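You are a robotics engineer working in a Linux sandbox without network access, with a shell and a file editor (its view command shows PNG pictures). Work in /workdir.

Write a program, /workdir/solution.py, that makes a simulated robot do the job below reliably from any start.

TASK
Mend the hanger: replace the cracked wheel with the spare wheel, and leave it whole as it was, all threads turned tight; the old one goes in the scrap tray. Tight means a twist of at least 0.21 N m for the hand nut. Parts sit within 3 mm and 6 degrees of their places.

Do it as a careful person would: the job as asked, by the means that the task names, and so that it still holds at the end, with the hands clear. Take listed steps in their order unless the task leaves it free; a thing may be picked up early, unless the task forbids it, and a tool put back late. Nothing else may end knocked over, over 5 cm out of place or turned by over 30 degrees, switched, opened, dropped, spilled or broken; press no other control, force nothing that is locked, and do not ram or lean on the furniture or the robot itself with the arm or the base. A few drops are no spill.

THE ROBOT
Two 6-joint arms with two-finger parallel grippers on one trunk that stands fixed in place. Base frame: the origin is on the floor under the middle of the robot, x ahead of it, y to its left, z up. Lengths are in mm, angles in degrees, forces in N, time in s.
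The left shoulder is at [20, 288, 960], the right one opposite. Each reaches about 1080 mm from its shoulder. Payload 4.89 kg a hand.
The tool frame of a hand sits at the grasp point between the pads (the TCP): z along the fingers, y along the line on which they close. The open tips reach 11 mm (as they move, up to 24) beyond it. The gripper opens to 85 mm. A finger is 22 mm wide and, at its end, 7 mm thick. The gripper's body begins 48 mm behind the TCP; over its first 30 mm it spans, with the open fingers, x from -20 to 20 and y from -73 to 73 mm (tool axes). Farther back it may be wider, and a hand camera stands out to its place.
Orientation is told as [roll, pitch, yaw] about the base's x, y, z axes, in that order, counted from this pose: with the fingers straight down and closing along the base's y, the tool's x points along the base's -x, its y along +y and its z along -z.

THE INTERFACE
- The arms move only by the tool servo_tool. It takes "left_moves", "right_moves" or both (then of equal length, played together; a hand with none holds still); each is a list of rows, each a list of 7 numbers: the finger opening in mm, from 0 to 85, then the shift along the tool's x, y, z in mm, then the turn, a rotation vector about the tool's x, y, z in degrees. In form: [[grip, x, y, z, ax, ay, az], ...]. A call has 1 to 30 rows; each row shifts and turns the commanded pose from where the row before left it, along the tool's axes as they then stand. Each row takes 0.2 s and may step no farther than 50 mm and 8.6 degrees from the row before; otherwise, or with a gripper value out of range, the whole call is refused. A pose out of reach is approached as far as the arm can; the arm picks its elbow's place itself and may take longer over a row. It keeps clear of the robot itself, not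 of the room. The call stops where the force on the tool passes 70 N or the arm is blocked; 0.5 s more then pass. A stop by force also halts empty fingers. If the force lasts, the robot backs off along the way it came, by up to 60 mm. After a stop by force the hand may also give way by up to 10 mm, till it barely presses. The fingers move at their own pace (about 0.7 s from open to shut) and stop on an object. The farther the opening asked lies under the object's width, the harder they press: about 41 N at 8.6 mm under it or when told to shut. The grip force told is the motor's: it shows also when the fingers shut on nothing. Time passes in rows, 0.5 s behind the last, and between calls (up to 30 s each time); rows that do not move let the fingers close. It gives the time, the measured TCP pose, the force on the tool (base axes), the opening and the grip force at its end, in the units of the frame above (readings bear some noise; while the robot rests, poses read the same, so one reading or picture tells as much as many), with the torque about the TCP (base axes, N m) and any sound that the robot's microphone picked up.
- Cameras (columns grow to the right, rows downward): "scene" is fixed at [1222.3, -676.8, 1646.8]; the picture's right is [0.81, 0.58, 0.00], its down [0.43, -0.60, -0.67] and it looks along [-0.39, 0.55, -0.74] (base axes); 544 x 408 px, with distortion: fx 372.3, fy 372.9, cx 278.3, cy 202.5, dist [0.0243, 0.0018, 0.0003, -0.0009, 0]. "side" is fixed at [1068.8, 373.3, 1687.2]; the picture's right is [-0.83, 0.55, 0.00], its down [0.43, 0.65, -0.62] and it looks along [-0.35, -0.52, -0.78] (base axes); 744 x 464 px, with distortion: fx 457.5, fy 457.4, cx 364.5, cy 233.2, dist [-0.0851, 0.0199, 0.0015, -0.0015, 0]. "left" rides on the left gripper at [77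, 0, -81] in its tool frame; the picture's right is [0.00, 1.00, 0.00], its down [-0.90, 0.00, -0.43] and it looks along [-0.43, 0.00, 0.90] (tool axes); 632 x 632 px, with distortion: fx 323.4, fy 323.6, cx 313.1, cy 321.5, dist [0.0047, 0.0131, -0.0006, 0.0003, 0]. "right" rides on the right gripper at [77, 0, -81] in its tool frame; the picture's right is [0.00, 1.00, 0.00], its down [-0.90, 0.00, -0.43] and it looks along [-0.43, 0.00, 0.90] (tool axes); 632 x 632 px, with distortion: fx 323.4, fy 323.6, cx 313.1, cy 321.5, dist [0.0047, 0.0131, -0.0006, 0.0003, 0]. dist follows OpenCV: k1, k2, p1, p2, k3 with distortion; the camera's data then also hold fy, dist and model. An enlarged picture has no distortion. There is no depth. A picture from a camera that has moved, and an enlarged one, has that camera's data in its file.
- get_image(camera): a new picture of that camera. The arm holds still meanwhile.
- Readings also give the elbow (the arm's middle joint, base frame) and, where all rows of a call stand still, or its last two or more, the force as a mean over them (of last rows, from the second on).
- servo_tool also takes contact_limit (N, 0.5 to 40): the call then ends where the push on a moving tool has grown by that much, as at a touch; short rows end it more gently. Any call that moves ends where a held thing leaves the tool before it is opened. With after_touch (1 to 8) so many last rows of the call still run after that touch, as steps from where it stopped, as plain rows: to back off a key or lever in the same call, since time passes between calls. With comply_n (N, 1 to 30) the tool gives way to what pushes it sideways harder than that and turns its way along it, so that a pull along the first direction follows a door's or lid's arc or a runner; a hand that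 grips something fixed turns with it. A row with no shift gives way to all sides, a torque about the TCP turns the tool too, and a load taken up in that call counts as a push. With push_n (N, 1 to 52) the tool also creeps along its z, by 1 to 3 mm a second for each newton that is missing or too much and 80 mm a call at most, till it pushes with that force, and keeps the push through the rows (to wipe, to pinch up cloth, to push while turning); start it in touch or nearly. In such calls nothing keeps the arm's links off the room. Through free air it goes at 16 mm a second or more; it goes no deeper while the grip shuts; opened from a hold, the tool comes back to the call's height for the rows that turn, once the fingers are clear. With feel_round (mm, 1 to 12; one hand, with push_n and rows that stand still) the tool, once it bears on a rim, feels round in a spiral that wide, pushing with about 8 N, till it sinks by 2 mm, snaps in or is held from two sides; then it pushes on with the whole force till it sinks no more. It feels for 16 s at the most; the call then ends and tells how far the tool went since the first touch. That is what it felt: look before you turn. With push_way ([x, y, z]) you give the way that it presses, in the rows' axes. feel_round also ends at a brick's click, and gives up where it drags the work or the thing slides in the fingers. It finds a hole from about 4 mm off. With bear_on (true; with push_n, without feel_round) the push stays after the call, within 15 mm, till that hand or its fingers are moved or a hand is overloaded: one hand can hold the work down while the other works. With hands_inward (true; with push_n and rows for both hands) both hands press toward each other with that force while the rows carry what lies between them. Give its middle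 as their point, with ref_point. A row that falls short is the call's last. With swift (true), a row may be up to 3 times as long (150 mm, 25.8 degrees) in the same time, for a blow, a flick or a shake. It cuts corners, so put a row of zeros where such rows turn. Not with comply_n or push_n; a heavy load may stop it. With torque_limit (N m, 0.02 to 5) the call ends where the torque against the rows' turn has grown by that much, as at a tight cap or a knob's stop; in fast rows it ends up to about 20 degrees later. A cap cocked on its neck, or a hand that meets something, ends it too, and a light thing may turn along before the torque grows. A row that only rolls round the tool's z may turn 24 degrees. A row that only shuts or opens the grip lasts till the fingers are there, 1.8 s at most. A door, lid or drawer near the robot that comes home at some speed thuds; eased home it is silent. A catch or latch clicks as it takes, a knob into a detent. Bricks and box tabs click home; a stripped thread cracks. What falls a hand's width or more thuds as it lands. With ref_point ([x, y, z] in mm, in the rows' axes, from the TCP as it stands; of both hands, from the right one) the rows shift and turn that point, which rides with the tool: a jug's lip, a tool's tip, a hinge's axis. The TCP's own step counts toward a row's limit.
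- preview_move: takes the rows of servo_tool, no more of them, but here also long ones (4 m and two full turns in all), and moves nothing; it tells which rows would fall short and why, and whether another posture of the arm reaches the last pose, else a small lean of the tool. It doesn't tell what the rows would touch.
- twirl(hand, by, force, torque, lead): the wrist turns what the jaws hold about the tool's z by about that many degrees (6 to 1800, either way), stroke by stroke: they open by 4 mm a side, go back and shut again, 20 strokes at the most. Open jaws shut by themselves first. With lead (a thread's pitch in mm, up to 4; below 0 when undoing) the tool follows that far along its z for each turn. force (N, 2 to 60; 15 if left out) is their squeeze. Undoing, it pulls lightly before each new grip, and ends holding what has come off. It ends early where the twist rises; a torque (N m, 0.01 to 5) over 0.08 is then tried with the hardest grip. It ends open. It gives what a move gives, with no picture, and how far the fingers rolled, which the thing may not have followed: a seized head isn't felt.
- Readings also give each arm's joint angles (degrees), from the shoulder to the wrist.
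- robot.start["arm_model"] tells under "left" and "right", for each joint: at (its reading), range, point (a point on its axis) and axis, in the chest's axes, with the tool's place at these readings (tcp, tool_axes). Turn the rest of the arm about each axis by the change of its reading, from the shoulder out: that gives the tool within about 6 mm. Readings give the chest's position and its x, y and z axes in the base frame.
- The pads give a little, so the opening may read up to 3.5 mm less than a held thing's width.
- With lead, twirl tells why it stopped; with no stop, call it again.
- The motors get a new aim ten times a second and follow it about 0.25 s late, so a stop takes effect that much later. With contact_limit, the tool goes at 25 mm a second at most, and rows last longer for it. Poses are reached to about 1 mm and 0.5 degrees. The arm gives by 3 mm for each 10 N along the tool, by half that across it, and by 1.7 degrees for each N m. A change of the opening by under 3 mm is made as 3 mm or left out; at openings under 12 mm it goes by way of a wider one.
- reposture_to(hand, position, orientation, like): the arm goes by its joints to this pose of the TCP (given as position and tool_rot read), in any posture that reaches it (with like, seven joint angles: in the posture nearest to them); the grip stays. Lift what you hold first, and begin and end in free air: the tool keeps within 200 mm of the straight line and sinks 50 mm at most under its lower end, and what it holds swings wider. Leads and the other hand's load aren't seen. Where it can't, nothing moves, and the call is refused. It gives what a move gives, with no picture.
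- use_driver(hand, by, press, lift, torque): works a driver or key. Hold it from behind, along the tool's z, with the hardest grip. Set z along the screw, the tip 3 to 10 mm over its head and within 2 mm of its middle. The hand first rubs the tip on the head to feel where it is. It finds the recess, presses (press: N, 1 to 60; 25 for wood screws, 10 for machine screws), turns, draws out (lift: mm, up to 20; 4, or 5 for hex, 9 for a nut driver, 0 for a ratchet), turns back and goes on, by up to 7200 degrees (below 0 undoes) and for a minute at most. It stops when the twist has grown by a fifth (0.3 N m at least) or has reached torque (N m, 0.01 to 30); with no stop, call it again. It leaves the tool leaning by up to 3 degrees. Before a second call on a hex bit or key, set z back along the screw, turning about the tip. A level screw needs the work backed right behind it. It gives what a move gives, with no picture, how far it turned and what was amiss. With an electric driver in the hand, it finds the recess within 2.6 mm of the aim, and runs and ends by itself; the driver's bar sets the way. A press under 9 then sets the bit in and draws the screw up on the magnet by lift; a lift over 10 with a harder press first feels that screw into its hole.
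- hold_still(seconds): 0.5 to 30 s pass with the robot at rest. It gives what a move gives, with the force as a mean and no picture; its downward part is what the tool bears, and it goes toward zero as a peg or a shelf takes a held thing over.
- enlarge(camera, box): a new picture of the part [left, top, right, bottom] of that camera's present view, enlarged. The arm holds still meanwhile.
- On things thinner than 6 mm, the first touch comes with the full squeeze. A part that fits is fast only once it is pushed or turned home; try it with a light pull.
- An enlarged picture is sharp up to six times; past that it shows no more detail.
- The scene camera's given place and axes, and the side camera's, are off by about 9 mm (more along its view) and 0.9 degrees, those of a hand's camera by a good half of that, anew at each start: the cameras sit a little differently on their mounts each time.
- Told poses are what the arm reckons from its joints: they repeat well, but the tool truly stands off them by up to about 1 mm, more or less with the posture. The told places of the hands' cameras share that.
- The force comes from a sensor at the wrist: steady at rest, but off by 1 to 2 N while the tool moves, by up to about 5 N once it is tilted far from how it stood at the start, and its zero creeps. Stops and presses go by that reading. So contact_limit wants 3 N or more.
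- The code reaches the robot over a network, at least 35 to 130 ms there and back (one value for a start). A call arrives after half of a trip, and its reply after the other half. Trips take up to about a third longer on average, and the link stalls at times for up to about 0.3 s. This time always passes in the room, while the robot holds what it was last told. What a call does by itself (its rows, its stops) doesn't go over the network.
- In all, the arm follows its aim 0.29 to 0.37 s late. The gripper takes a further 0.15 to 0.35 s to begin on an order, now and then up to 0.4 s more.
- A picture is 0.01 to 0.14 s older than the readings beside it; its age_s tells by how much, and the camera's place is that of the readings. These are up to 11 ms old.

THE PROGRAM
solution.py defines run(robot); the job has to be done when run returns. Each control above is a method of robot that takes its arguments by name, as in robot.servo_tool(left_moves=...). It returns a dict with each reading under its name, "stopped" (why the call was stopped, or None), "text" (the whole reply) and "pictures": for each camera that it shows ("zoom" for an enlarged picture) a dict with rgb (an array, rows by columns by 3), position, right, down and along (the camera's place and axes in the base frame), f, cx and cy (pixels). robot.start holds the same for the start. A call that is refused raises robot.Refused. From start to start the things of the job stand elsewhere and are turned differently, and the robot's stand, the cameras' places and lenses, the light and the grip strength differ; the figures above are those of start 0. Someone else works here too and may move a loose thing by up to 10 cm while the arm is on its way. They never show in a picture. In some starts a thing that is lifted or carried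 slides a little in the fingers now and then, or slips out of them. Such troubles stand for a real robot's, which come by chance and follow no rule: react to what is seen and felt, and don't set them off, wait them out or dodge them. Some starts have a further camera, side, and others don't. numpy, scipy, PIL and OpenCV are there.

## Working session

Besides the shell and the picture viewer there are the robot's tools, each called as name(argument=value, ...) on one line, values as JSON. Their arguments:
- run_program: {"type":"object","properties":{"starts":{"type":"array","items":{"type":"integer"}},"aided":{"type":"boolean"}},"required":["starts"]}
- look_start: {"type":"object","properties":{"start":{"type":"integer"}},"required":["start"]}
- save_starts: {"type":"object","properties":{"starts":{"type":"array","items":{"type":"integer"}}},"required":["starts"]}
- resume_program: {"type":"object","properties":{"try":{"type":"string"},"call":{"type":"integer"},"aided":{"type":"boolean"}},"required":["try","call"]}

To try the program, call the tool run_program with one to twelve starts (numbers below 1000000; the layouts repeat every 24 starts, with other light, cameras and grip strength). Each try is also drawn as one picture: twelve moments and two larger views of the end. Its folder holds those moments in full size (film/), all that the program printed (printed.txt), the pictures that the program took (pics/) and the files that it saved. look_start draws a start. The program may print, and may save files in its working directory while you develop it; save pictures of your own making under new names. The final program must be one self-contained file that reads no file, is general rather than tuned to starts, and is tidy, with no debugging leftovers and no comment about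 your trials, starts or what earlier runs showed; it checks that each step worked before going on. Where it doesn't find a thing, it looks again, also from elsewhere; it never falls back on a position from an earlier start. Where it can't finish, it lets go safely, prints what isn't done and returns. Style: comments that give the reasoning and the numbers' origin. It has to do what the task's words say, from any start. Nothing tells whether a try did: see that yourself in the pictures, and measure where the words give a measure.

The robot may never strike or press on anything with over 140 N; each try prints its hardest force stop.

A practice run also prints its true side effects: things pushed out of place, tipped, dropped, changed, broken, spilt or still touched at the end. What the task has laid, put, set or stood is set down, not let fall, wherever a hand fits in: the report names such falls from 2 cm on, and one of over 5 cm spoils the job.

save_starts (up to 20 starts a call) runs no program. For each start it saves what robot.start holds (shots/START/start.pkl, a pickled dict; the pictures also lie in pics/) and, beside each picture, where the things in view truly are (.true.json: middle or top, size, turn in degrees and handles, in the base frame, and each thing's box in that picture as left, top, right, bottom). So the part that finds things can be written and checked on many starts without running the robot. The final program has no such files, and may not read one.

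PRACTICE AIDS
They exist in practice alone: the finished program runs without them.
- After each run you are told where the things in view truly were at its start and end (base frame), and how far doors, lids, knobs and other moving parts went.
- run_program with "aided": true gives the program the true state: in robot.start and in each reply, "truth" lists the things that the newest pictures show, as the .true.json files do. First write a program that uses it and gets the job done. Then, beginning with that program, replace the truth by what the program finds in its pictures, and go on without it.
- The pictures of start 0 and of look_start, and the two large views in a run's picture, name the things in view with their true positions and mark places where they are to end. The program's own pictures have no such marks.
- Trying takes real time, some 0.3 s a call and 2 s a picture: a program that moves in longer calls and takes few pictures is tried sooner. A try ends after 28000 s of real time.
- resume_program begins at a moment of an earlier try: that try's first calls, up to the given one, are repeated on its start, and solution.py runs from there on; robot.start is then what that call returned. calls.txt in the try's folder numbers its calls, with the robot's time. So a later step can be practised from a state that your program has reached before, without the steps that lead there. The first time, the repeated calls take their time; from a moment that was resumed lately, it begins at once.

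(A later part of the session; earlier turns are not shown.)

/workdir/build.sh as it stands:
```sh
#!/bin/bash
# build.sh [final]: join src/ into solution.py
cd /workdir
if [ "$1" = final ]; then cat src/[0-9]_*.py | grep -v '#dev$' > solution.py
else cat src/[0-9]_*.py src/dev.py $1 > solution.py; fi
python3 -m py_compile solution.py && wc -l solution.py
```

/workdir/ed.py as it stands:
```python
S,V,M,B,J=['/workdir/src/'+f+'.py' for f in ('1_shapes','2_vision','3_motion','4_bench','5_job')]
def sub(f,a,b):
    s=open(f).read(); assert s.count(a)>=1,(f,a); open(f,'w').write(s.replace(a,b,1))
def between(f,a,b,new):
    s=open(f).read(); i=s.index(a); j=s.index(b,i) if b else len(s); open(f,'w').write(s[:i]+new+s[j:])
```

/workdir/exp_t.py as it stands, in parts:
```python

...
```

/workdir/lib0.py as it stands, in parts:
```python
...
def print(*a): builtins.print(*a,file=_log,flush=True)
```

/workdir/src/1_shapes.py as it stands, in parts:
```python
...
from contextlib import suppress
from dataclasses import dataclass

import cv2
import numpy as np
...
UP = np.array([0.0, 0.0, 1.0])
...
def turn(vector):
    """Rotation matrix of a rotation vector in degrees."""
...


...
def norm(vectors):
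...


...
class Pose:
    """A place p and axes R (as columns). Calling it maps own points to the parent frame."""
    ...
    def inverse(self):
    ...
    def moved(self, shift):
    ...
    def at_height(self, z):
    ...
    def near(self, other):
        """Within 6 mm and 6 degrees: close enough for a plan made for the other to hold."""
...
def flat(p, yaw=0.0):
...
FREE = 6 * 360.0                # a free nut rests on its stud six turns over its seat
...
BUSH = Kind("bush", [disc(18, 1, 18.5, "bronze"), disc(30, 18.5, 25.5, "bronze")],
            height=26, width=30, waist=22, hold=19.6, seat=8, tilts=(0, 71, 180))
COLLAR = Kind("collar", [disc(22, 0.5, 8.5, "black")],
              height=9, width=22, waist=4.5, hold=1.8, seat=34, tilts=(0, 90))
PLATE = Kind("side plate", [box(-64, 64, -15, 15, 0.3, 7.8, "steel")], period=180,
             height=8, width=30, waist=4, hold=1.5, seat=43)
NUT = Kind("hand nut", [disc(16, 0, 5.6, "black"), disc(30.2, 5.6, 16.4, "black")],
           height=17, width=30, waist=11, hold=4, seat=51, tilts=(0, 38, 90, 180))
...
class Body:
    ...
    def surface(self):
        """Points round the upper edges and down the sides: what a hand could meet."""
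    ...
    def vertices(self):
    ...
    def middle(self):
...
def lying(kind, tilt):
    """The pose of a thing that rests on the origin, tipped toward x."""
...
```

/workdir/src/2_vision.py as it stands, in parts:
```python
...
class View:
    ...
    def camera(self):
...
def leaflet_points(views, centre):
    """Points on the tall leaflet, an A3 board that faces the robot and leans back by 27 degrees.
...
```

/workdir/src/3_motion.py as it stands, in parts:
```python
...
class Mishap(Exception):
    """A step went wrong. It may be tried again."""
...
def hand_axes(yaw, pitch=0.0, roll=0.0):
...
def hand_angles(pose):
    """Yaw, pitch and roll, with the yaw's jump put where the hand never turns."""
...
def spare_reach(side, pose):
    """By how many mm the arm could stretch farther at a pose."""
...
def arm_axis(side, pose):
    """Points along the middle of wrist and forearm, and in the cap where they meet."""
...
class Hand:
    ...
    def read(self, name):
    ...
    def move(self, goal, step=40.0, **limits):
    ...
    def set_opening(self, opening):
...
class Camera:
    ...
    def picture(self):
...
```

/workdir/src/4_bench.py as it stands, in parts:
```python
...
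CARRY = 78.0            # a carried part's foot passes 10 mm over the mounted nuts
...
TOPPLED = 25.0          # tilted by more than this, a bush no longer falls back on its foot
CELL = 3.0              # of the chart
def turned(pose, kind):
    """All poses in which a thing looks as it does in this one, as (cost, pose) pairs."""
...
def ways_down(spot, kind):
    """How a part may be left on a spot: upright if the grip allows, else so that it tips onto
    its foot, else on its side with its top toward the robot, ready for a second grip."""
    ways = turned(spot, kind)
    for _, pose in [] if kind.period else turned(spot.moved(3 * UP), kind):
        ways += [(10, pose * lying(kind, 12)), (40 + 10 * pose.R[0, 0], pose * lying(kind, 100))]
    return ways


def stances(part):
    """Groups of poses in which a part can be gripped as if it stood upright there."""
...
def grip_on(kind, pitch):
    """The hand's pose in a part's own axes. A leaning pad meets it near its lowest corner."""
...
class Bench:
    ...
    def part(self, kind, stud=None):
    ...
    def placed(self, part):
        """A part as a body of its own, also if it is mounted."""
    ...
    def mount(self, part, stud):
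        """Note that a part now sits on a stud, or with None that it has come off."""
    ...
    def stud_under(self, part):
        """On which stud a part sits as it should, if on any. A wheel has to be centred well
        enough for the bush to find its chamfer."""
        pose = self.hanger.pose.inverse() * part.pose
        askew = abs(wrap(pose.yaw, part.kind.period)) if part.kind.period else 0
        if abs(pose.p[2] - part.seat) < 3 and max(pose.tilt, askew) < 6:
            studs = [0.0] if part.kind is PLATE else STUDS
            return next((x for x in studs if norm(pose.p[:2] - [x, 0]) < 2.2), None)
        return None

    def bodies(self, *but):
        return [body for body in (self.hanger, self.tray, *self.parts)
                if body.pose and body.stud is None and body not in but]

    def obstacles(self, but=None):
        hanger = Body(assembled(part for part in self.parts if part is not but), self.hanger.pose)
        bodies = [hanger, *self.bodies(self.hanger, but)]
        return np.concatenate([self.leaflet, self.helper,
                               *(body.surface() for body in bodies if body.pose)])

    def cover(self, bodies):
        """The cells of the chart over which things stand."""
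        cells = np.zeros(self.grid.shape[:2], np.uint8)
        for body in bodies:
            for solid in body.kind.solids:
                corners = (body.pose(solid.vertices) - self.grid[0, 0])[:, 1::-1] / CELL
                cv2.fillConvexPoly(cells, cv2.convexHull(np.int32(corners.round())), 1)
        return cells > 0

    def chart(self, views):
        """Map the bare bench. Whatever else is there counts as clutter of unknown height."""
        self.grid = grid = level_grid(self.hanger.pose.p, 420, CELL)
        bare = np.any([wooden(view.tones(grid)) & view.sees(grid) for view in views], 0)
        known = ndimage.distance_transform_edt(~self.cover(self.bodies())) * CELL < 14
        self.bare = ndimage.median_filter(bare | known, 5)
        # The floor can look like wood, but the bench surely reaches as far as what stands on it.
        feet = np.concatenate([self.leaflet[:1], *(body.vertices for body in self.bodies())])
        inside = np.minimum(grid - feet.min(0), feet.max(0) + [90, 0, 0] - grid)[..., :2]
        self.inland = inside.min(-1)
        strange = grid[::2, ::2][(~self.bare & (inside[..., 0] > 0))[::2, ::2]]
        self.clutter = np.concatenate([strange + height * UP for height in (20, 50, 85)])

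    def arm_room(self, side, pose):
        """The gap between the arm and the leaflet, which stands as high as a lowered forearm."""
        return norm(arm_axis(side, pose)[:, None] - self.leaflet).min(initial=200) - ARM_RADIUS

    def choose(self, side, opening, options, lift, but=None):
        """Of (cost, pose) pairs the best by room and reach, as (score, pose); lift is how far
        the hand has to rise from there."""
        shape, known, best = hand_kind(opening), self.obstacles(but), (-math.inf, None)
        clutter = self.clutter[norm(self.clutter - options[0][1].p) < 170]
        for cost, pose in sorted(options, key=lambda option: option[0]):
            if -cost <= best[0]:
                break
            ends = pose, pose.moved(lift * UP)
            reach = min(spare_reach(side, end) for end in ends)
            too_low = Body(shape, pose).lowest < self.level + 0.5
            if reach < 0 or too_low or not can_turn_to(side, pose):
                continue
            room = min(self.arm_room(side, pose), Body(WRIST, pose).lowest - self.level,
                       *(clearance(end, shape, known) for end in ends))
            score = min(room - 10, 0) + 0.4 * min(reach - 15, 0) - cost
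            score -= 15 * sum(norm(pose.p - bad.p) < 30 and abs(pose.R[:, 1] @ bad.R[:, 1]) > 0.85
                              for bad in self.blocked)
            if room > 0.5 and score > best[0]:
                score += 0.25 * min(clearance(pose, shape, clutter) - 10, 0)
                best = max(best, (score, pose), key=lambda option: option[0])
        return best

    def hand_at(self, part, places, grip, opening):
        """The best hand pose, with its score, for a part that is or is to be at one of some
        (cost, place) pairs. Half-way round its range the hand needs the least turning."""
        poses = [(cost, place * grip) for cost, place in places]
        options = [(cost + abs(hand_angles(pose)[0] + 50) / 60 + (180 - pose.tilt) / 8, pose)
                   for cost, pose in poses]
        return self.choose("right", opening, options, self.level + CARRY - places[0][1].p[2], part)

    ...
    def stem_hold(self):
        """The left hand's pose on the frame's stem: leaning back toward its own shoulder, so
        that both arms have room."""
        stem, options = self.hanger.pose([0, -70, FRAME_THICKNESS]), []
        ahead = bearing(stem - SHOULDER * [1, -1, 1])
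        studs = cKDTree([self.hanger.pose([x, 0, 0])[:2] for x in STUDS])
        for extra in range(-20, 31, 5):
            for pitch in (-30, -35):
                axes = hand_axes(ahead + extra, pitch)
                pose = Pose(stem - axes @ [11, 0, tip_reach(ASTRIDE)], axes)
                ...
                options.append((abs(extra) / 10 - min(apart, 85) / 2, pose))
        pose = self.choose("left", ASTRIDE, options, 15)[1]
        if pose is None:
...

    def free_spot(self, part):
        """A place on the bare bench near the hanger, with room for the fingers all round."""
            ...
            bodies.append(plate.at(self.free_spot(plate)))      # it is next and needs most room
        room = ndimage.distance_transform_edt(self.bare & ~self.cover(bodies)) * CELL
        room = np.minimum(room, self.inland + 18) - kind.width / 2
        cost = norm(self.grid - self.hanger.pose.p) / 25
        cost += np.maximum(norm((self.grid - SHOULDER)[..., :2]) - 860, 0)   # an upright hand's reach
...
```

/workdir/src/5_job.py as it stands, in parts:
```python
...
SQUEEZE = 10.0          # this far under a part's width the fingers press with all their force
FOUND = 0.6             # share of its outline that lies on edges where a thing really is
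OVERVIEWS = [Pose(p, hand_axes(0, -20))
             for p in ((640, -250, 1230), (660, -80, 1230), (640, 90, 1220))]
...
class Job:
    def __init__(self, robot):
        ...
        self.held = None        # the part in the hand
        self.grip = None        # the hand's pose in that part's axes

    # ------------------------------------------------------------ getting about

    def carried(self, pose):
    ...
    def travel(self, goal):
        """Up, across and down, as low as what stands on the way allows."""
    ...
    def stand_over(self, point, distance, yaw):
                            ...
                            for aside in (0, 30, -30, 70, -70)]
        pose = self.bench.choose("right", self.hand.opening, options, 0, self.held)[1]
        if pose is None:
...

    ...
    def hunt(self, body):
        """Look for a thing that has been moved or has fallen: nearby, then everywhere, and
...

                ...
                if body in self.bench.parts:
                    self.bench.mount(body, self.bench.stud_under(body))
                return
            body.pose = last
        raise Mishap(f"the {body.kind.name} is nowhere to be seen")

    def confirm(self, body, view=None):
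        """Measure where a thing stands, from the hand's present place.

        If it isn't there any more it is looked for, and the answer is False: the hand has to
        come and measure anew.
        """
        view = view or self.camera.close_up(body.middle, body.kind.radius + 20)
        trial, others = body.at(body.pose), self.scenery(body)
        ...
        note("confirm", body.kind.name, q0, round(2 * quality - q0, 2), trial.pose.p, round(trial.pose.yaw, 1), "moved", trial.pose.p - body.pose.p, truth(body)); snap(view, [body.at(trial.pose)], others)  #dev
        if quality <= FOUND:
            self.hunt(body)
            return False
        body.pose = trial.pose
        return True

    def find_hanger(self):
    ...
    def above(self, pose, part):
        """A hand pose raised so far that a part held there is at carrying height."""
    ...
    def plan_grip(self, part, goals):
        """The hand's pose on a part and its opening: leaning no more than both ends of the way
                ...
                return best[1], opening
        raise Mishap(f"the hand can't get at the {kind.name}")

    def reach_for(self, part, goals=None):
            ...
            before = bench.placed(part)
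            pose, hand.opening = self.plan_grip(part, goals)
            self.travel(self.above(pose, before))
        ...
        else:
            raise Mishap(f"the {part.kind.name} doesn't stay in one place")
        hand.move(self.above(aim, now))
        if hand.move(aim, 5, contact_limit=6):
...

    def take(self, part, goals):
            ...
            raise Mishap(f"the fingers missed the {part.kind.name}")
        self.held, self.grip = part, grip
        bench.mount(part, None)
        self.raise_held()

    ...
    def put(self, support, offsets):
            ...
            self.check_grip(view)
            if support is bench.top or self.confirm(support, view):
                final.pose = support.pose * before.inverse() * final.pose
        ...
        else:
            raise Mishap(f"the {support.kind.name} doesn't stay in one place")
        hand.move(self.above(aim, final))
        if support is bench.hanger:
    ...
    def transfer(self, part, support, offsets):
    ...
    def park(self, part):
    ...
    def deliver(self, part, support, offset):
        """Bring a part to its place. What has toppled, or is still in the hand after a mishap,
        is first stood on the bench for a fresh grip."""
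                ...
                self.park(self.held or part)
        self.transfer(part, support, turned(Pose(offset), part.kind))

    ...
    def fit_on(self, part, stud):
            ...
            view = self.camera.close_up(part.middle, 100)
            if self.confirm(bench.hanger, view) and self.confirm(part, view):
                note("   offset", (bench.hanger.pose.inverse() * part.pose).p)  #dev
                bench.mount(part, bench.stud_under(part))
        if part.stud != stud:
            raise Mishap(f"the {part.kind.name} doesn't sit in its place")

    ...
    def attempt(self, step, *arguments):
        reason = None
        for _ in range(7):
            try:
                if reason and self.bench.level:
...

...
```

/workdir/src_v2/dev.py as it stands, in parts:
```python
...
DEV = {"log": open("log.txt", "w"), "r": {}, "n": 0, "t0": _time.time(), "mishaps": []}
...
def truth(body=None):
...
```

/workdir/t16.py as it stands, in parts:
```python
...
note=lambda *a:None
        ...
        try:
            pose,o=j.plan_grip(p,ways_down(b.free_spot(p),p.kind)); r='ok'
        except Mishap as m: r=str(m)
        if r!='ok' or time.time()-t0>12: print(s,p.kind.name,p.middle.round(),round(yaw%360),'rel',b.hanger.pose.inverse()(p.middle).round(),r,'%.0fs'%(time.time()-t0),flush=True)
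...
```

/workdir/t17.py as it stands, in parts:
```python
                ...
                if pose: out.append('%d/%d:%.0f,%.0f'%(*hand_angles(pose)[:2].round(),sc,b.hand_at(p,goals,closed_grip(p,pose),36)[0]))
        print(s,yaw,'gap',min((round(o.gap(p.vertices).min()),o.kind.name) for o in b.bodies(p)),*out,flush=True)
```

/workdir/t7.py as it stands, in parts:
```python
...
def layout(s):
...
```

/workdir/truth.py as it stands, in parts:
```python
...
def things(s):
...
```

```bash
cd /workdir; cat > e2.py <<'EOF'
from ed import *
sub(B,'''    def choose(self, side, opening, options, lift, but=None):
        """Of (cost, pose) pairs the best by room and reach, as (score, pose); lift is how far
        the hand has to rise from there."""''','''    def choose(self, side, opening, options, shifts=(), but=None):
        """Of (cost, pose) pairs the best by room and reach, as (score, pose). The hand must
        also be able to make each of the shifts from there."""''')
sub(B,"ends = pose, pose.moved(lift * UP)","ends = pose, *map(pose.moved, shifts)")
sub(B,'''        return self.choose("right", opening, options, self.level + CARRY - places[0][1].p[2], part)''','''        lift = (self.level + CARRY - places[0][1].p[2]) * UP
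        return self.choose("right", opening, options, shifts or [lift], part)''')
sub(B,"def hand_at(self, part, places, grip, opening):","def hand_at(self, part, places, grip, opening, shifts=None):")
sub(B,'options, 15)[1]','options, [15 * UP])[1]')
sub(J,'options, 0, self.held)','options, but=self.held)')
sub(B,'''        room = ndimage.distance_transform_edt(self.bare & ~self.cover(bodies)) * CELL
        room = np.minimum(room, self.inland + 18) - kind.width / 2
''','''        room = self.room_between(bodies) - kind.width / 2
''')
sub(B,'''    def free_spot(self, part):''','''    def room_between(self, bodies):
        """For each cell of the chart, how far the bare bench reaches round it."""
        room = ndimage.distance_transform_edt(self.bare & ~self.cover(bodies)) * CELL
        return np.minimum(room, self.inland + 18)

    def ways_out(self, part):
        """Straight slides that bring a part to where an upright hand has room, the best first."""
        others, points, ways = self.bodies(part), np.r_[part.surface(), part.vertices], []
        room = self.room_between(others)

        def gap(shift):
            return min(other.gap(points + shift).min() for other in others)

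        def merit(shift):
            cells = (points + shift - self.grid[0, 0])[:, :2].T / CELL
            hand = Pose(part.middle + shift + 20 * UP, hand_axes(-50))
            ease = min(self.arm_room("right", hand), spare_reach("right", hand) - 20, 10)
            around = min(ndimage.map_coordinates(room, cells, order=0).min(), 25)
            return around + ease / 2 - norm(shift) / 20

        least = np.clip(gap(0) - 1.5, -3, 1)
        for yaw in range(0, 360, 20):
            shifts = [turn([0, 0, yaw])[:, 0] * length for length in range(10, 101, 10)]
            ways += sorted(takewhile(lambda shift: gap(shift) > least, shifts), key=merit)[-1:]
        return sorted(ways, key=merit, reverse=True)

    def free_spot(self, part):''')
sub(S,"from dataclasses import dataclass\n","from dataclasses import dataclass\nfrom itertools import takewhile\n")

between(J,'    def confirm(self','        view = view or','''    def confirm(self, body, view=None):
        """Measure where a thing stands, from the hand's present place. If it isn't there any
        more it is looked for, and the step has to begin anew."""
''')
sub(J,'''        if quality <= FOUND:
            self.hunt(body)
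            return False
        body.pose = trial.pose
        return True
''','''        # What was just found from three sides may well look poor from this one.
        if quality < (FOUND / 2 if body is self.hunted else FOUND):
            self.hunt(body)
            raise Mishap(f"the {body.kind.name} doesn't stay in its place")
        body.pose = trial.pose
''')
sub(J,'''                    self.bench.mount(body, self.bench.stud_under(body))
                return
''','''                    self.bench.mount(body, self.bench.stud_under(body))
                self.hunted = body
                return
''')
sub(J,'''        self.grip = None        # the hand's pose in that part's axes
''','''        self.grip = None        # the hand's pose in that part's axes
        self.hunted = None      # what has been looked for and not been handled since
        self.retries = 0        # of the present step
''')
sub(J,"        self.held, self.grip = part, grip\n","        self.held, self.grip, self.hunted = part, grip, None\n")
sub(J,'''        raise Mishap(f"the hand can't get at the {kind.name}")
''','''        return None

    def plan_drag(self, part):
        """A slide for a part, with the hand's pose and opening: pinching it from any side or
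        at one end, or else pressing on it with shut fingers."""
        bench, kind, stance = self.bench, part.kind, stances(part)[0][0][1]
        pinches = [(abs(x) / 20, pose) for x in (range(-56, 57, 14) if kind is PLATE else [0])
                   for _, pose in turned(stance * Pose([x, 0, 0]), kind)]
        top = min(part.vertices[:, 2].max(), part.middle[2] + 18)
        presses = [(0, flat(stance.p, yaw).at_height(top - kind.hold)) for yaw in range(0, 360, 20)]
        for shift in bench.ways_out(part)[:6]:
            for places, opening in ((pinches, kind.width + 12), (presses, 0)):
                for pitch in (0, -16, 16, -32, 32):
                    pose = bench.hand_at(part, places, grip_on(kind, pitch), opening,
                                         [shift / 3, shift / 1.5, shift, CARRY * UP])[1]
                    if pose:
                        return shift, pose, opening
        raise Mishap(f"the hand can't get at the {kind.name}")

    def drag(self, part):
        """Slide a part that allows no proper grip into the open, and see where it ends."""
        hand = self.hand
        shift, pose, opening = self.plan_drag(part)
        note("drag", part.kind.name, part.middle, shift, hand_angles(pose), pose.p - part.middle, opening)  #dev
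        hand.opening = opening
        self.travel(self.above(pose, part))
        self.confirm(part)
        hand.move(pose if opening else pose.moved(-12 * UP), 5, contact_limit=6)
        hand.set_opening(min(opening, part.kind.width - SQUEEZE))
        with suppress(Mishap):      # the arm gives 3 mm for 10 N
            hand.move(hand.pose.moved(UP if opening else -3 * UP))
            hand.move(hand.pose.moved(shift), 4, contact_limit=20)
        note("dragged", hand.read("width"), hand.read("force"))  #dev
        hand.set_opening(opening)
        part.pose = part.pose.moved((hand.pose.p - pose.p) * [1, 1, 0])
        hand.move(self.above(hand.pose, part), 10)
        self.hunt(part)
''')
between(J,'            pose, hand.opening = self.plan_grip(part, goals)','        else:\n            raise Mishap(f"the {part.kind.name} doesn\'t stay','''            plan = self.plan_grip(part, goals)
            if plan is None:
                if part.stud is None:
                    self.drag(part)
                raise Mishap(f"the hand can't get at the {part.kind.name}")
            pose, hand.opening = plan
            self.travel(self.above(pose, before))
            self.confirm(part if part.stud is None else bench.hanger)
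            now = bench.placed(part)
            aim = now.pose * before.pose.inverse() * pose
            if not part.kind.period and abs(now.pose.R[2, 2]) > 0.99:   # its yaw means nothing
                aim = pose.moved(now.middle - before.middle)
            if aim.near(pose):
                break
''')
between(J,'            if support is bench.top or self.confirm(support, view):','        else:\n            raise Mishap(f"the {support','''            if support is not bench.top:
                self.confirm(support, view)
            final.pose = support.pose * before.inverse() * final.pose
            aim = final.pose * self.grip
            if aim.near(pose):
                break
''')
between(J,'''        """Bring a part to its place. What''','        self.transfer(part, support, turned','''        """Bring a part to its place. What has toppled, or is still in the hand after every
        second mishap, is first stood on the bench for a fresh grip."""
        if self.held and self.retries % 2 == 0:
            self.park(part)
        for _ in range(4):
            if not self.held and self.bench.placed(part).pose.tilt > TOPPLED:
                self.park(part)
''')
sub(J,'''            if self.confirm(bench.hanger, view) and self.confirm(part, view):
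                note("   offset", (bench.hanger.pose.inverse() * part.pose).p)  #dev
                bench.mount(part, bench.stud_under(part))
''','''            self.confirm(bench.hanger, view)
            self.confirm(part, view)
            note("   offset", (bench.hanger.pose.inverse() * part.pose).p)  #dev
            bench.mount(part, bench.stud_under(part))
''')
sub(J,'''        reason = None
        for _ in range(7):
''','''        reason = self.hunted = None
        for self.retries in range(10):
''')
EOF
python3 e2.py; ./build.sh
python3 - <<'EOF'
s=open('/workdir/t16.py').read()
s=s.replace("""            pose,o=j.plan_grip(p,ways_down(b.free_spot(p),p.kind)); r='ok'
""","""            r='ok'
            for n in range(3):
                if j.plan_grip(p,ways_down(b.free_spot(p),p.kind)): break
                sh,pose,o=j.plan_drag(p); r+=' drag %s %s %d;'%(sh[:2].round(),hand_angles(pose)[:2].round(),o); p.pose=p.pose.moved(sh)
            else: r+=' STUCK'
""")
open('/workdir/t16.py','w').write(s)
EOF
(timeout 550 python3 t16.py 1 18 0 2 4 6 8 10 > /tmp/a.txt 2>&1 & timeout 550 python3 t16.py 2 1 3 5 7 9 11 13 > /tmp/b.txt 2>&1; wait); cat /tmp/a.txt /tmp/b.txt
```

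```text
1810 solution.py
18 bush [681.  96. 872.] 83 rel [-215.  -53.   12.] ok drag [ 9. 49.] [23.  0.] 42; 1s
0 hand nut [773. -59. 868.] 279 rel [-43. -58.   8.] ok drag [-19.   7.] [-100.   16.] 0; 2s
0 bush [778.  92. 872.] 46 rel [-194.  -55.   12.] ok drag [15. 26.] [-64.  16.] 42; 1s
0 bush [778. -35. 872.] 88 rel [-67. -53.  12.] ok drag [-19.  -7.] [-52.   0.] 42; 1s
4 side plate [ 878. -219.  864.] 60 rel [100.  51.   4.] ok drag [ 20. -35.] [-120.  -16.] 42; 1s
4 side plate [ 883. -213.  864.] 60 rel [95. 57.  4.] ok drag [ 20. -35.] [-120.    0.] 42; 1s
4 collar [843. -19. 864.] 189 rel [-102.   48.    4.] ok drag [-10.  59.] [-80.   0.] 0; 1s
4 bush [876. -72. 872.] 248 rel [-45.  72.  12.] ok drag [-25. -43.] [-22. -16.] 42; 1s
4 bush [876. -88. 872.] 30 rel [-30.  69.  12.] ok drag [31. 26.] [-30.   0.] 42; 1s
6 side plate [ 782. -334.  864.] 152 rel [102. -56.   4.] ok drag [-69.  58.] [-28. -32.] 42; 1s
6 bush [ 741. -114.  872.] 254 rel [-119.  -94.   12.] ok drag [-10.  17.] [-66.   0.] 42; 1s
8 bush [716.  70. 872.] 120 rel [-167.   28.   12.] ok drag [-85. -31.] [-40. -16.] 42; 2s
8 bush [826.  -8. 872.] 354 rel [-58. 109.  12.] ok drag [19.  7.] [-96.   0.] 42; drag [70.  0.] [-86.   0.] 42; 2s
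10 bush [ 912. -297.  872.] 201 rel [102. 111.  12.] ok drag [-9.  3.] [-49. -16.] 42; drag [-9.  3.] [-59.   0.] 42; drag [10.  0.] [-89.   0.] 42; STUCK 2s
10 bush [ 851. -292.  872.] 236 rel [117.  51.  12.] ok drag [-50.   0.] [-74.   0.] 42; 1s
1 bush [853.  22. 872.] 231 rel [-107.   45.   12.] ok drag [-15.  13.] [-29. -16.] 42; drag [ 5. -9.] [-29. -16.] 42; drag [-5.  9.] [-29. -16.] 42; STUCK 2s
5 bush [681. -76. 872.] 4 rel [-97. -12.  12.] ok drag [-20.   0.] [-106.    0.] 42; drag [-8.  6.] [-106.    0.] 42; drag [ 8. -6.] [-106.    0.] 42; STUCK 3s
9 side plate [ 688. -189.  864.] 115 rel [130. -46.   4.] ok drag [ 17. -98.] [0. 0.] 0; 1s
9 side plate [ 711. -225.  864.] 103 rel [170. -30.   4.] ok drag [-31. -26.] [-77.   0.] 42; 0s
9 bush [664.  66. 872.] 241 rel [-125.  -25.   12.] ok drag [-5. 30.] [-49.   0.] 42; 1s
11 side plate [781. -12. 864.] 65 rel [-93. -78.   4.] ok drag [-50.   0.] [-115.   16.] 42; 1s
```

```bash
cd /workdir; sed -i 's/^for s,x,y,yaws in .*/for s,x,y,yaws in [(10,894,-291,[201]),(1,838,35,[231]),(5,661,-76,[4]),(3,700,0,range(0,360,30))]:/' t17.py; sed -i "s/print(s,yaw,'gap',/print(s,yaw,'arm',round(b.arm_room('right',Pose([x,y,890],hand_axes(0)))),'gap',/" t17.py; python3 t17.py
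```

```text
10 201 arm 13 gap (18, 'hand nut') -159/0:-13,-inf
1 231 arm -3 gap (9, 'spare wheel')
5 4 arm 80 gap (-5, 'hand nut') 4/-48:-14,-37 4/-32:-14,-34 4/-16:-12,-35 4/0:-10,-37
3 0 arm 152 gap (28, 'hand nut') 0/-48:-13,-48 0/-32:-5,-36 0/-16:-3,-37 0/0:-1,-39 0/16:-3,-15
3 30 arm 152 gap (28, 'hand nut') 30/-48:-14,-48 30/-32:-5,-36 30/-16:-3,-37 30/0:-1,-39 30/16:-3,-15
3 60 arm 152 gap (26, 'hand nut') -120/-16:-3,-8 -120/0:-1,-18 -120/16:-5,-28 -120/32:-8,-31 -120/48:-7,-36
3 90 arm 152 gap (28, 'hand nut') -90/-32:-5,-5 -90/-16:-3,-8 -90/0:-1,-18 -90/16:-3,-28 -90/32:-5,-31 -90/48:-7,-36
3 120 arm 152 gap (32, 'hand nut') -60/-48:-12,-3 -60/-32:-4,-5 -60/-16:-2,-8 -60/0:-0,-18 -60/16:-2,-28 -60/32:-4,-31 -60/48:-8,-36
3 150 arm 152 gap (30, 'hand nut') -30/-48:-13,-3 -30/-32:-4,-5 -30/-16:-2,-8 -30/0:-0,-18 -30/16:-2,-28 -30/32:-4,-31 -30/48:-13,-36
3 180 arm 152 gap (30, 'hand nut') 0/-48:-13,-3 0/-32:-5,-5 0/-16:-3,-8 0/0:-1,-18 0/16:-3,-28
3 210 arm 152 gap (30, 'hand nut') 30/-48:-14,-3 30/-32:-5,-5 30/-16:-3,-8 30/0:-1,-18 30/16:-3,-28
3 240 arm 152 gap (28, 'hanger') -120/-16:-3,-37 -120/0:-1,-39 -120/16:-3,-15 -120/32:-5,-5 -120/48:-7,-3
3 270 arm 152 gap (30, 'hanger') -90/-32:-5,-36 -90/-16:-3,-37 -90/0:-1,-39 -90/16:-3,-15 -90/32:-5,-5 -90/48:-7,-3
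3 300 arm 152 gap (28, 'hand nut') -60/-48:-12,-48 -60/-32:-4,-36 -60/-16:-2,-37 -60/0:-0,-39 -60/16:-2,-15 -60/32:-4,-5 -60/48:-6,-3
3 330 arm 152 gap (25, 'hand nut') -30/-48:-13,-48 -30/-32:-8,-36 -30/-16:-4,-37 -30/0:-0,-39 -30/16:-2,-15 -30/32:-4,-5
```

```bash
cd /workdir; cat > e3.py <<'EOF'
from ed import *
sub(B,'''        ways += [(10, pose * lying(kind, 12)), (40 + 10 * pose.R[0, 0], pose * lying(kind, 100))]
''','''        ways.append((10, pose * lying(kind, 12)))
        ways += [(40 + 10 * pose.R[0, 0], pose * lying(kind, tilt)) for tilt in (75, 100)]
''')
EOF
python3 e3.py
cat > harness.py <<'EOF'

import re, ast
def setup(robot, run):
    """Job state from the truth and an old log (aided resumes)."""
    job = Job(robot); b = job.bench
    line = [l for l in open(f"/workdir/runs/{run}/log.txt") if " calibrated " in l][-1]
    hp, mp, mr = [ast.literal_eval(x) for x in re.findall(r"\[[^\]]*\]", line)[:3]]
    b.level = hp[2]; job.camera.mount.error = Pose(mp, turn(mr))
    job.hand.opening = 85
    job.hand.move(job.hand.pose.at_height(max(1100, job.hand.pose.p[2])))
    T, views = [], []
    for pose in OVERVIEWS:
        job.travel(pose); views.append(job.camera.picture())
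        for t in DEV["r"]["truth"]:
            if "centre" in t and not any(t["centre"] == u["centre"] and t["name"] == u["name"] for u in T): T.append(t)
    named = lambda n: [t for t in T if t["name"] == n]
    F = named("hanger frame")[0]
    b.hanger.pose = flat(flat(F["centre"], F["yaw"])([0, 33.5, 0]), F["yaw"]).at_height(b.level)
    t = named("scrap tray")[0]; b.tray.pose = flat(t["centre"], t["yaw"]).at_height(b.level)
    b.leaflet = leaflet_points(views, b.hanger.pose.p)
    odd = []
    def assign(part, t):
        part.stud = None
        part.pose = flat(np.array(t["centre"]) - part.kind.height / 2 * UP, t["yaw"])
        if part.pose.p[2] < b.level + 3: part.pose = part.pose.at_height(b.level)
        b.mount(part, b.stud_under(part))
        if part.kind is NUT: part.undone = FREE if part.stud is None else 180
        if t.get("tilt", 0) % 180 > 8: odd.append(part)
    byB = lambda ts: sorted(ts, key=lambda t: -norm(np.array(t["centre"]) - b.hanger.pose([45, 0, 30])))
    for kind, name in ((BUSH, "bronze bush"), (COLLAR, "black collar"), (NUT, "hand nut")):
        for part, t in zip([p for p in b.parts if p.kind is kind], byB(named(name))): assign(part, t)
    for part, name in zip(b.parts, ("side plate", "cracked wheel", "wheel", "spare wheel")): assign(part, named(name)[0])
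    b.chart(views)
    for part in odd: job.hunt(part)
    note("state", [(p.kind.name, p.stud) for p in b.parts])
    return job
def kinds(job, kind): return [p for p in job.bench.parts if p.kind is kind]
EOF
cat harness.py > exp_t.py; cat >> exp_t.py <<'EOF'
def run(robot):
    job = setup(robot, "015_start52")
    job.attempt(job.fit_on, kinds(job, PLATE)[0], 0.0)
    # top-press drags
    nut = kinds(job, NUT)[0]
    real = job.bench.hand_at
    job.bench.hand_at = lambda part, places, grip, opening, shifts=None: real(part, places, grip, opening, shifts) if not opening else (-math.inf, None)
    job.drag(nut)
    note(truth(nut))
EOF
./build.sh exp_t.py; awk '$2>660 && $2<666' runs/015_start52/calls.txt
```

```text
1857 solution.py
316 661.2 s servo_tool
317 661.4 s enlarge
318 664.3 s get_image
319 665.5 s hold_still
```

resume_program(try="015_start52", call=318, aided=true)

```text
start 52: the program ran to its end; ended at 810 s after 84 calls; force stops 0; side effects: none; picture: runs/017_start52/film.png
truly, at the start (base frame, mm): hanger frame middle [779.0, -133.0, 892.0], turned -81.0 degrees; spare wheel middle [776.0, 33.0, 869.0], turned 11.0 degrees; bronze bush middle [805.0, -84.0, 881.0], turned -81.0 degrees; black collar middle [805.0, -84.0, 899.0], turned -81.0 degrees; wheel middle [819.0, -173.0, 877.0], turned -81.0 degrees; bronze bush middle [819.0, -173.0, 881.0], turned -81.0 degrees; black collar middle [819.0, -173.0, 899.0], turned -81.0 degrees; side plate middle [812.0, -128.0, 907.0], turned -81.0 degrees; hand nut middle [805.0, -84.0, 920.0], turned -81.0 degrees; hand nut middle [819.0, -173.0, 920.0], turned -81.0 degrees; cracked wheel middle [805.0, -84.0, 877.0], turned -81.0 degrees; scrap tray top [809.0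, 172.0, 864.0], turned -89.0 degrees; door hanger leaflet middle [815.0, -512.0, 993.0], turned -91.0 degrees
truly, at the end (base frame, mm): hanger frame middle [777.0, -131.0, 892.0], turned -83.0 degrees; spare wheel middle [804.0, -82.0, 877.0], turned 7.0 degrees; bronze bush middle [804.0, -82.0, 881.0], turned -73.0 degrees; wheel middle [815.0, -172.0, 877.0], turned -81.0 degrees; bronze bush middle [815.0, -172.0, 881.0], turned -84.0 degrees; side plate middle [809.0, -126.0, 907.0], turned -83.0 degrees; hand nut middle [752.0, -206.0, 868.0], turned 67.0 degrees; hand nut middle [813.0, -248.0, 868.0], turned 65.0 degrees; cracked wheel middle [808.0, 170.0, 873.0], turned 154.0 degrees; scrap tray top [809.0, 172.0, 864.0], turned -89.0 degrees; left started screw middle [995.0, -220.0, 917.0], slid to 0.0 (shut 0.0, open 22.0); middle started screw middle [995.0, -290.0, 917.0], slid to 0.0 (shut 0.0, open 22.0); right started screw middle [995.0, -360.0, 917.0], slid to 0.0 (shut 0.0, open 22.0); door hanger leaflet middle [824.0, -514.0, 993.0], turned -93.0 degrees; kitchen scale tare button middle [979.0, -55.0, 879.0], slid to -0.0 (shut 0.0, open 2.0); thick screw middle [965.0, -490.0, 863.0], turned -70.0 degrees
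truly, parts that move: left started screw slides from 0 (shut) to 22 (open) mm: 0 at the start, 0 to 0 on the way, 0 at the end; kitchen scale tare button slides from 0 (shut) to 2 (open) mm: -0 at the start, -0 to -0 on the way, -0 at the end; middle started screw slides from 0 (shut) to 22 (open) mm: 0 at the start, 0 to 0 on the way, 0 at the end; left workbench drawer slides from 0 (shut) to 515 (open) mm: 0 at the start, 0 to 0 on the way, 0 at the end; right started screw slides from 0 (shut) to 22 (open) mm: 0 at the start, 0 to 0 on the way, 0 at the end; driver chuck turns from 0 (shut) to 360 (open) degrees: 0 at the start, 0 to 0 on the way, 0 at the end
```

```bash
cd /workdir; ./lg $(ls runs | tail -1) 190
```

```text
677.4 state [(side plate None) (cracked wheel None) (spare wheel 45.0) (spare wheel -45.0) (bush -45.0) (bush 45.0) (collar -45.0) (collar 45.0) (hand nut None) (hand nut None)]
677.4 drag side plate [863.0 -169.0 865.2] [20.0 -34.6 0.0] [-98.0 0.0 0.0] [5.8 41.6 20.7] 42
684.8 confirm side plate 1.0 1.0 [863.5 -168.5 861.2] -98.3 moved [0.5 0.5 0.0] (TRUE side plate [863.0 -169.0 864.0] 0)
694.6 dragged 30.0 [-1.2 0.2 0.8]
710.5 locate side plate 1.0 (array([ 883.7 -202.7  864.3]) 1 (TRUE side plate [884.0 -203.0 864.0] 0))
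725.2 locate side plate 0.9 (array([ 883.7 -203.1  864.4]) 0 (TRUE side plate [884.0 -203.0 864.0] 0))
725.2 MISHAP the hand cant get at the side plate
730.6 plan side plate -6.4 [-98.5 8.0 0.0] 44
733.6 confirm side plate 1.0 1.0 [883.9 -203.2 861.2] 81.5 moved [0.2 -0.0 0.0] (TRUE side plate [884.0 -203.0 864.0] 0)
741.3 gripped side plate 30.0 40.5 [-1.6 -0.9 1.4]
744.7    raised [-0.6 -0.6 -1.9]
746.5 in hand side plate 1.0 [-0.4 0.0 0.8] 0.6 0.17 [810.0 -127.3 942.8] (TRUE side plate [810.0 -128.0 942.0] 0)
746.5 confirm hanger 0.93 1.0 [810.1 -126.2 861.2] -83.0 moved [-0.2 0.7 0.0] (TRUE [810.3 -126.9] -83.0)
755.5 lowered side plate [-0.8 0.3 0.4] [-0.6 -0.4 -0.7]
758.7 confirm hanger 0.76 0.95 [810.0 -126.0 861.2] -82.9 moved [-0.1 0.2 0.0] (TRUE [810.3 -126.9] -83.0)
758.7 confirm side plate 0.99 0.99 [809.6 -125.9 904.2] 97.4 moved [0.2 -0.1 0.0] (TRUE side plate [809.0 -126.0 907.0] 0)
758.7    offset [-0.2 -0.4 43.0]
758.7 drag hand nut [803.0 -248.0 869.7] [10.0 0.0 0.0] [-80.0 0.0 0.0] [0.0 0.0 31.1] 0
762.4 confirm hand nut 1.0 1.0 [803.3 -246.9 861.2] 65.4 moved [0.3 1.1 0.0] (TRUE hand nut [803.0 -248.0 868.0] 0)
770.5 dragged 0.0 [-2.9 0.2 6.7]
787.3 locate hand nut 0.96 (array([ 812.4 -247.3  870.3]) 7 (TRUE hand nut [813.0 -248.0 868.0] 0))
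810.0 locate hand nut 0.97 (array([ 813.1 -246.9  869.8]) 1 (TRUE hand nut [813.0 -248.0 868.0] 0))
810.0 (TRUE hand nut [813.0 -248.0 868.0] 0)
```

```bash
cd /workdir; grep -H 'leant' runs/01[2-7]_*/log.txt | cut -c1-140 | head; grep -H ' leaflet' runs/01[57]_*/log.txt | cut -c1-120 | grep -v hanger; python3 - <<'EOF'
exec(open('/workdir/t7.py').read().split("if __name__")[0])
for s in (48,49,50,51,52,53,59,61,64,66,70,71):
    b=layout(s%24); print(s,b.leaflet[0].round(),end='; ')
from truth import things
print([t for t in things(4) if 'leaflet' in t['name']])
EOF
ls runs/017_start52 runs/017_start52/film | head -50 | tr '\n' ' '
```

```text
runs/014_start1/log.txt:347.5    text ['the right forearm leant on something, up to 85 N', 'hardest press of base, trunk or arm so far: 77 N
runs/015_start52/log.txt:354.3    text ['the right forearm leant on something, up to 5 N']
runs/015_start48/log.txt:9.9 leaflet 0.98 [[714.5, -241.2, 863.4]]
runs/015_start48/log.txt:38.9 leaflet 0.99 [[719.8, -233.6, 860.5]]
runs/015_start49/log.txt:9.9 leaflet 0.97 [[665.5, -188.2, 863.1]]
runs/015_start49/log.txt:40.2 leaflet 0.98 [[666.9, -191.3, 860.7]]
runs/015_start50/log.txt:10.4 leaflet 0.6 [[871.4, 63.2, 863.9]]
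runs/015_start50/log.txt:41.7 leaflet 0.64 [[556.3, -417.1, 860.1]]
runs/015_start51/log.txt:9.8 leaflet 1.0 [[736.8, -362.2, 861.4]]
runs/015_start51/log.txt:40.3 leaflet 1.0 [[740.4, -359.3, 859.6]]
runs/015_start52/log.txt:10.3 leaflet 0.99 [[720.0, -303.4, 861.5]]
runs/015_start52/log.txt:41.7 leaflet 1.0 [[727.2, -297.3, 861.2]]
runs/015_start53/log.txt:9.6 leaflet 0.93 [[597.2, -314.0, 871.1]]
runs/015_start53/log.txt:52.2 leaflet 0.91 [[597.0, -314.2, 871.2]]
runs/015_start53/log.txt:82.5 leaflet 0.93 [[608.9, -313.2, 860.2]]
runs/015_start59/log.txt:10.4 leaflet 1.0 [[798.8, -216.9, 853.1]]
runs/015_start59/log.txt:40.2 leaflet 1.0 [[786.2, -223.1, 860.0]]
runs/015_start61/log.txt:9.1 leaflet 1.0 [[657.3, -236.5, 857.7]]
runs/015_start61/log.txt:39.7 leaflet 0.98 [[657.7, -232.0, 860.1]]
runs/015_start64/log.txt:9.3 leaflet 1.0 [[712.4, -268.1, 862.2]]
runs/015_start64/log.txt:39.1 leaflet 1.0 [[716.5, -272.7, 859.7]]
runs/015_start66/log.txt:9.5 leaflet 1.0 [[633.2, -262.2, 859.6]]
runs/015_start66/log.txt:38.5 leaflet 1.0 [[632.8, -261.2, 860.1]]
runs/015_start70/log.txt:8.9 leaflet 0.98 [[586.1, -250.5, 852.1]]
runs/015_start70/log.txt:36.2 leaflet 1.0 [[586.9, -242.4, 860.4]]
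runs/015_start71/log.txt:10.0 leaflet 0.96 [[708.7, -285.0, 860.5]]
runs/015_start71/log.txt:40.8 leaflet 0.96 [[716.6, -289.2, 860.6]]
runs/017_start52/log.txt:677.4 leaflet 1.0 [[730.3, -296.9, 861.2]]
48 [ 715. -235.  860.]; 49 [ 667. -192.  860.]; 50 [ 562. -416.  860.]; 51 [ 736. -361.  860.]; 52 [ 723. -300.  860.]; 53 [ 610. -313.  860.]; 59 [ 788. -221.  860.]; 61 [ 654. -234.  860.]; 64 [ 716. -270.  860.]; 66 [ 633. -263.  860.]; 70 [ 588. -245.  860.]; 71 [ 717. -291.  860.]; [{'name': 'door hanger leaflet', 'centre': [815.0, -512.0, 993.0], 'size': [420.0, 193.0, 265.0], 'yaw': -91.0, 'tilt': 0, 'foot_top_z': [860.0, 1125.0]}]
runs/017_start52: calls.txt film film.png log.txt pics printed.txt s001_0684.jpg s002_0710.jpg s003_0710.jpg s004_0710.jpg s005_0725.jpg s006_0725.jpg s007_0725.jpg s008_0725.jpg s009_0733.jpg s010_0746.jpg s011_0746.jpg s012_0758.jpg s013_0758.jpg s014_0762.jpg s015_0787.jpg s016_0787.jpg s017_0787.jpg s018_0810.jpg s019_0810.jpg s020_0810.jpg solution.py  runs/017_start52/film: 00_0s.png 01_36s.png 02_64s.png 03_99s.png 04_142s.png 05_187s.png 06_265s.png 07_330s.png 08_464s.png 09_642s.png 10_718s.png 11_810s.png 
```

View /workdir/runs/017_start52/film.png

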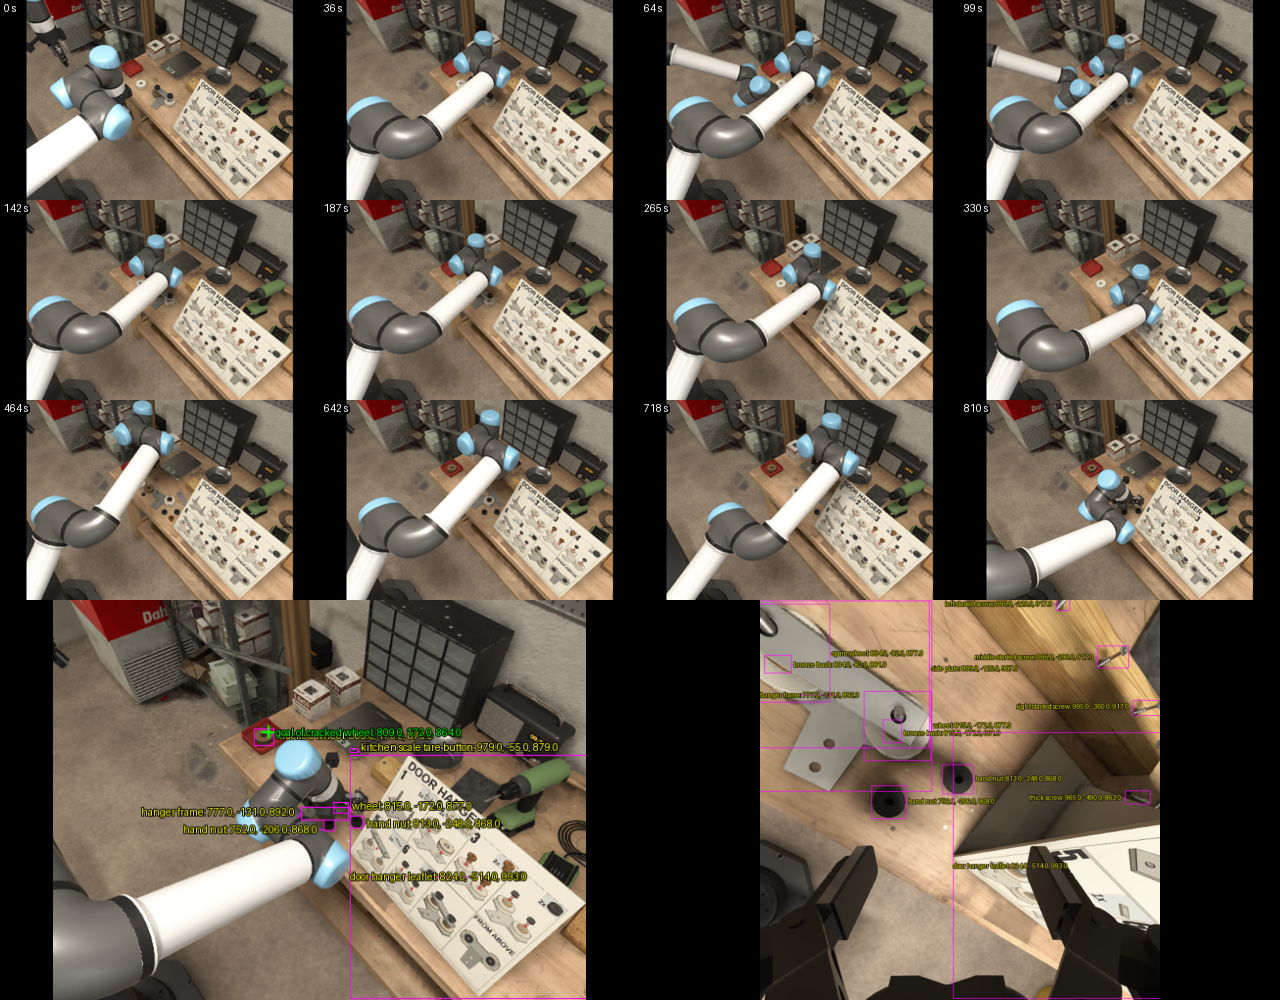

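```bash
cd /workdir; ./lg 015_start52 170 | awk '$1>318 && $1<362'; python3 - <<'EOF'
exec(open('/workdir/t7.py').read().split("if __name__")[0])
b=layout(4)
for pitch in (-8,0,8):
    pose=flat([887,-215,860],-105)*grip_on(PLATE,pitch); print(pitch,b.arm_room('right',pose),spare_reach('right',pose))
    a=arm_axis('right',pose); d=norm(a[:,None]-b.leaflet); i,j=np.unravel_index(d.argmin(),d.shape); print(i,a[i].round(),b.leaflet[j].round())
for p in ([803,-248,860],[884,-203,860]):
    pose=flat(p,-50)*grip_on(NUT,0); print(b.arm_room('right',pose))
EOF
```

```text
319.2 in hand hand nut 1.0 [0.3 0.0 -1.2] 0.6 0.53 [803.3 -247.5 948.2] (TRUE hand nut [803.0 -248.0 948.0] 0)
328.7 lowered hand nut [0.0 0.4 -1.0] [-0.5 0.0 1.3]
332.6 ===== take off the side plate
332.6 spot side plate 18.1 [887.2 -214.3 861.2] 75.0 6
332.6 plan side plate -4.1 [-80.5 0.0 0.0] 44
334.7 confirm hanger 0.89 0.9 [812.1 -125.9 861.2] -80.5 moved [0.2 0.3 0.0] (TRUE [812.1 -126.8] -81.0)
340.9 gripped side plate 30.0 43.1 [-0.5 -0.3 1.1]
342.8    raised [-0.7 0.2 -2.1]
344.8 in hand side plate 0.95 [-0.2 -0.0 -0.5] 0.3 0.43 [887.2 -214.2 943.7] (TRUE side plate [887.0 -215.0 943.0] 0)
354.3 lowered side plate [0.2 0.0 -0.3] [-0.3 -0.2 -1.3]
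358.0 ===== take off the collar
358.0 spot collar 25.4 [749.2 -34.3 861.2] 0.0 1
358.0 plan collar -0.0 [-50.5 0.0 0.0] 36
360.3 confirm hanger 0.86 0.99 [812.2 -126.1 861.2] -80.6 moved [0.0 -0.2 0.0] (TRUE [812.1 -126.8] -81.0)
-8 -7.920991691264518 38.88868111165141
33 [ 816. -352. 1131.] [ 849. -343. 1109.]
0 2.2987068604704604 57.06470269101442
33 [ 801. -382. 1127.] [ 844. -382. 1101.]
8 5.345697136371335 74.1884115202414
1 [ 853. -250. 1125.] [ 854. -303. 1118.]
26.53665882704277
4.9909647171403435
```

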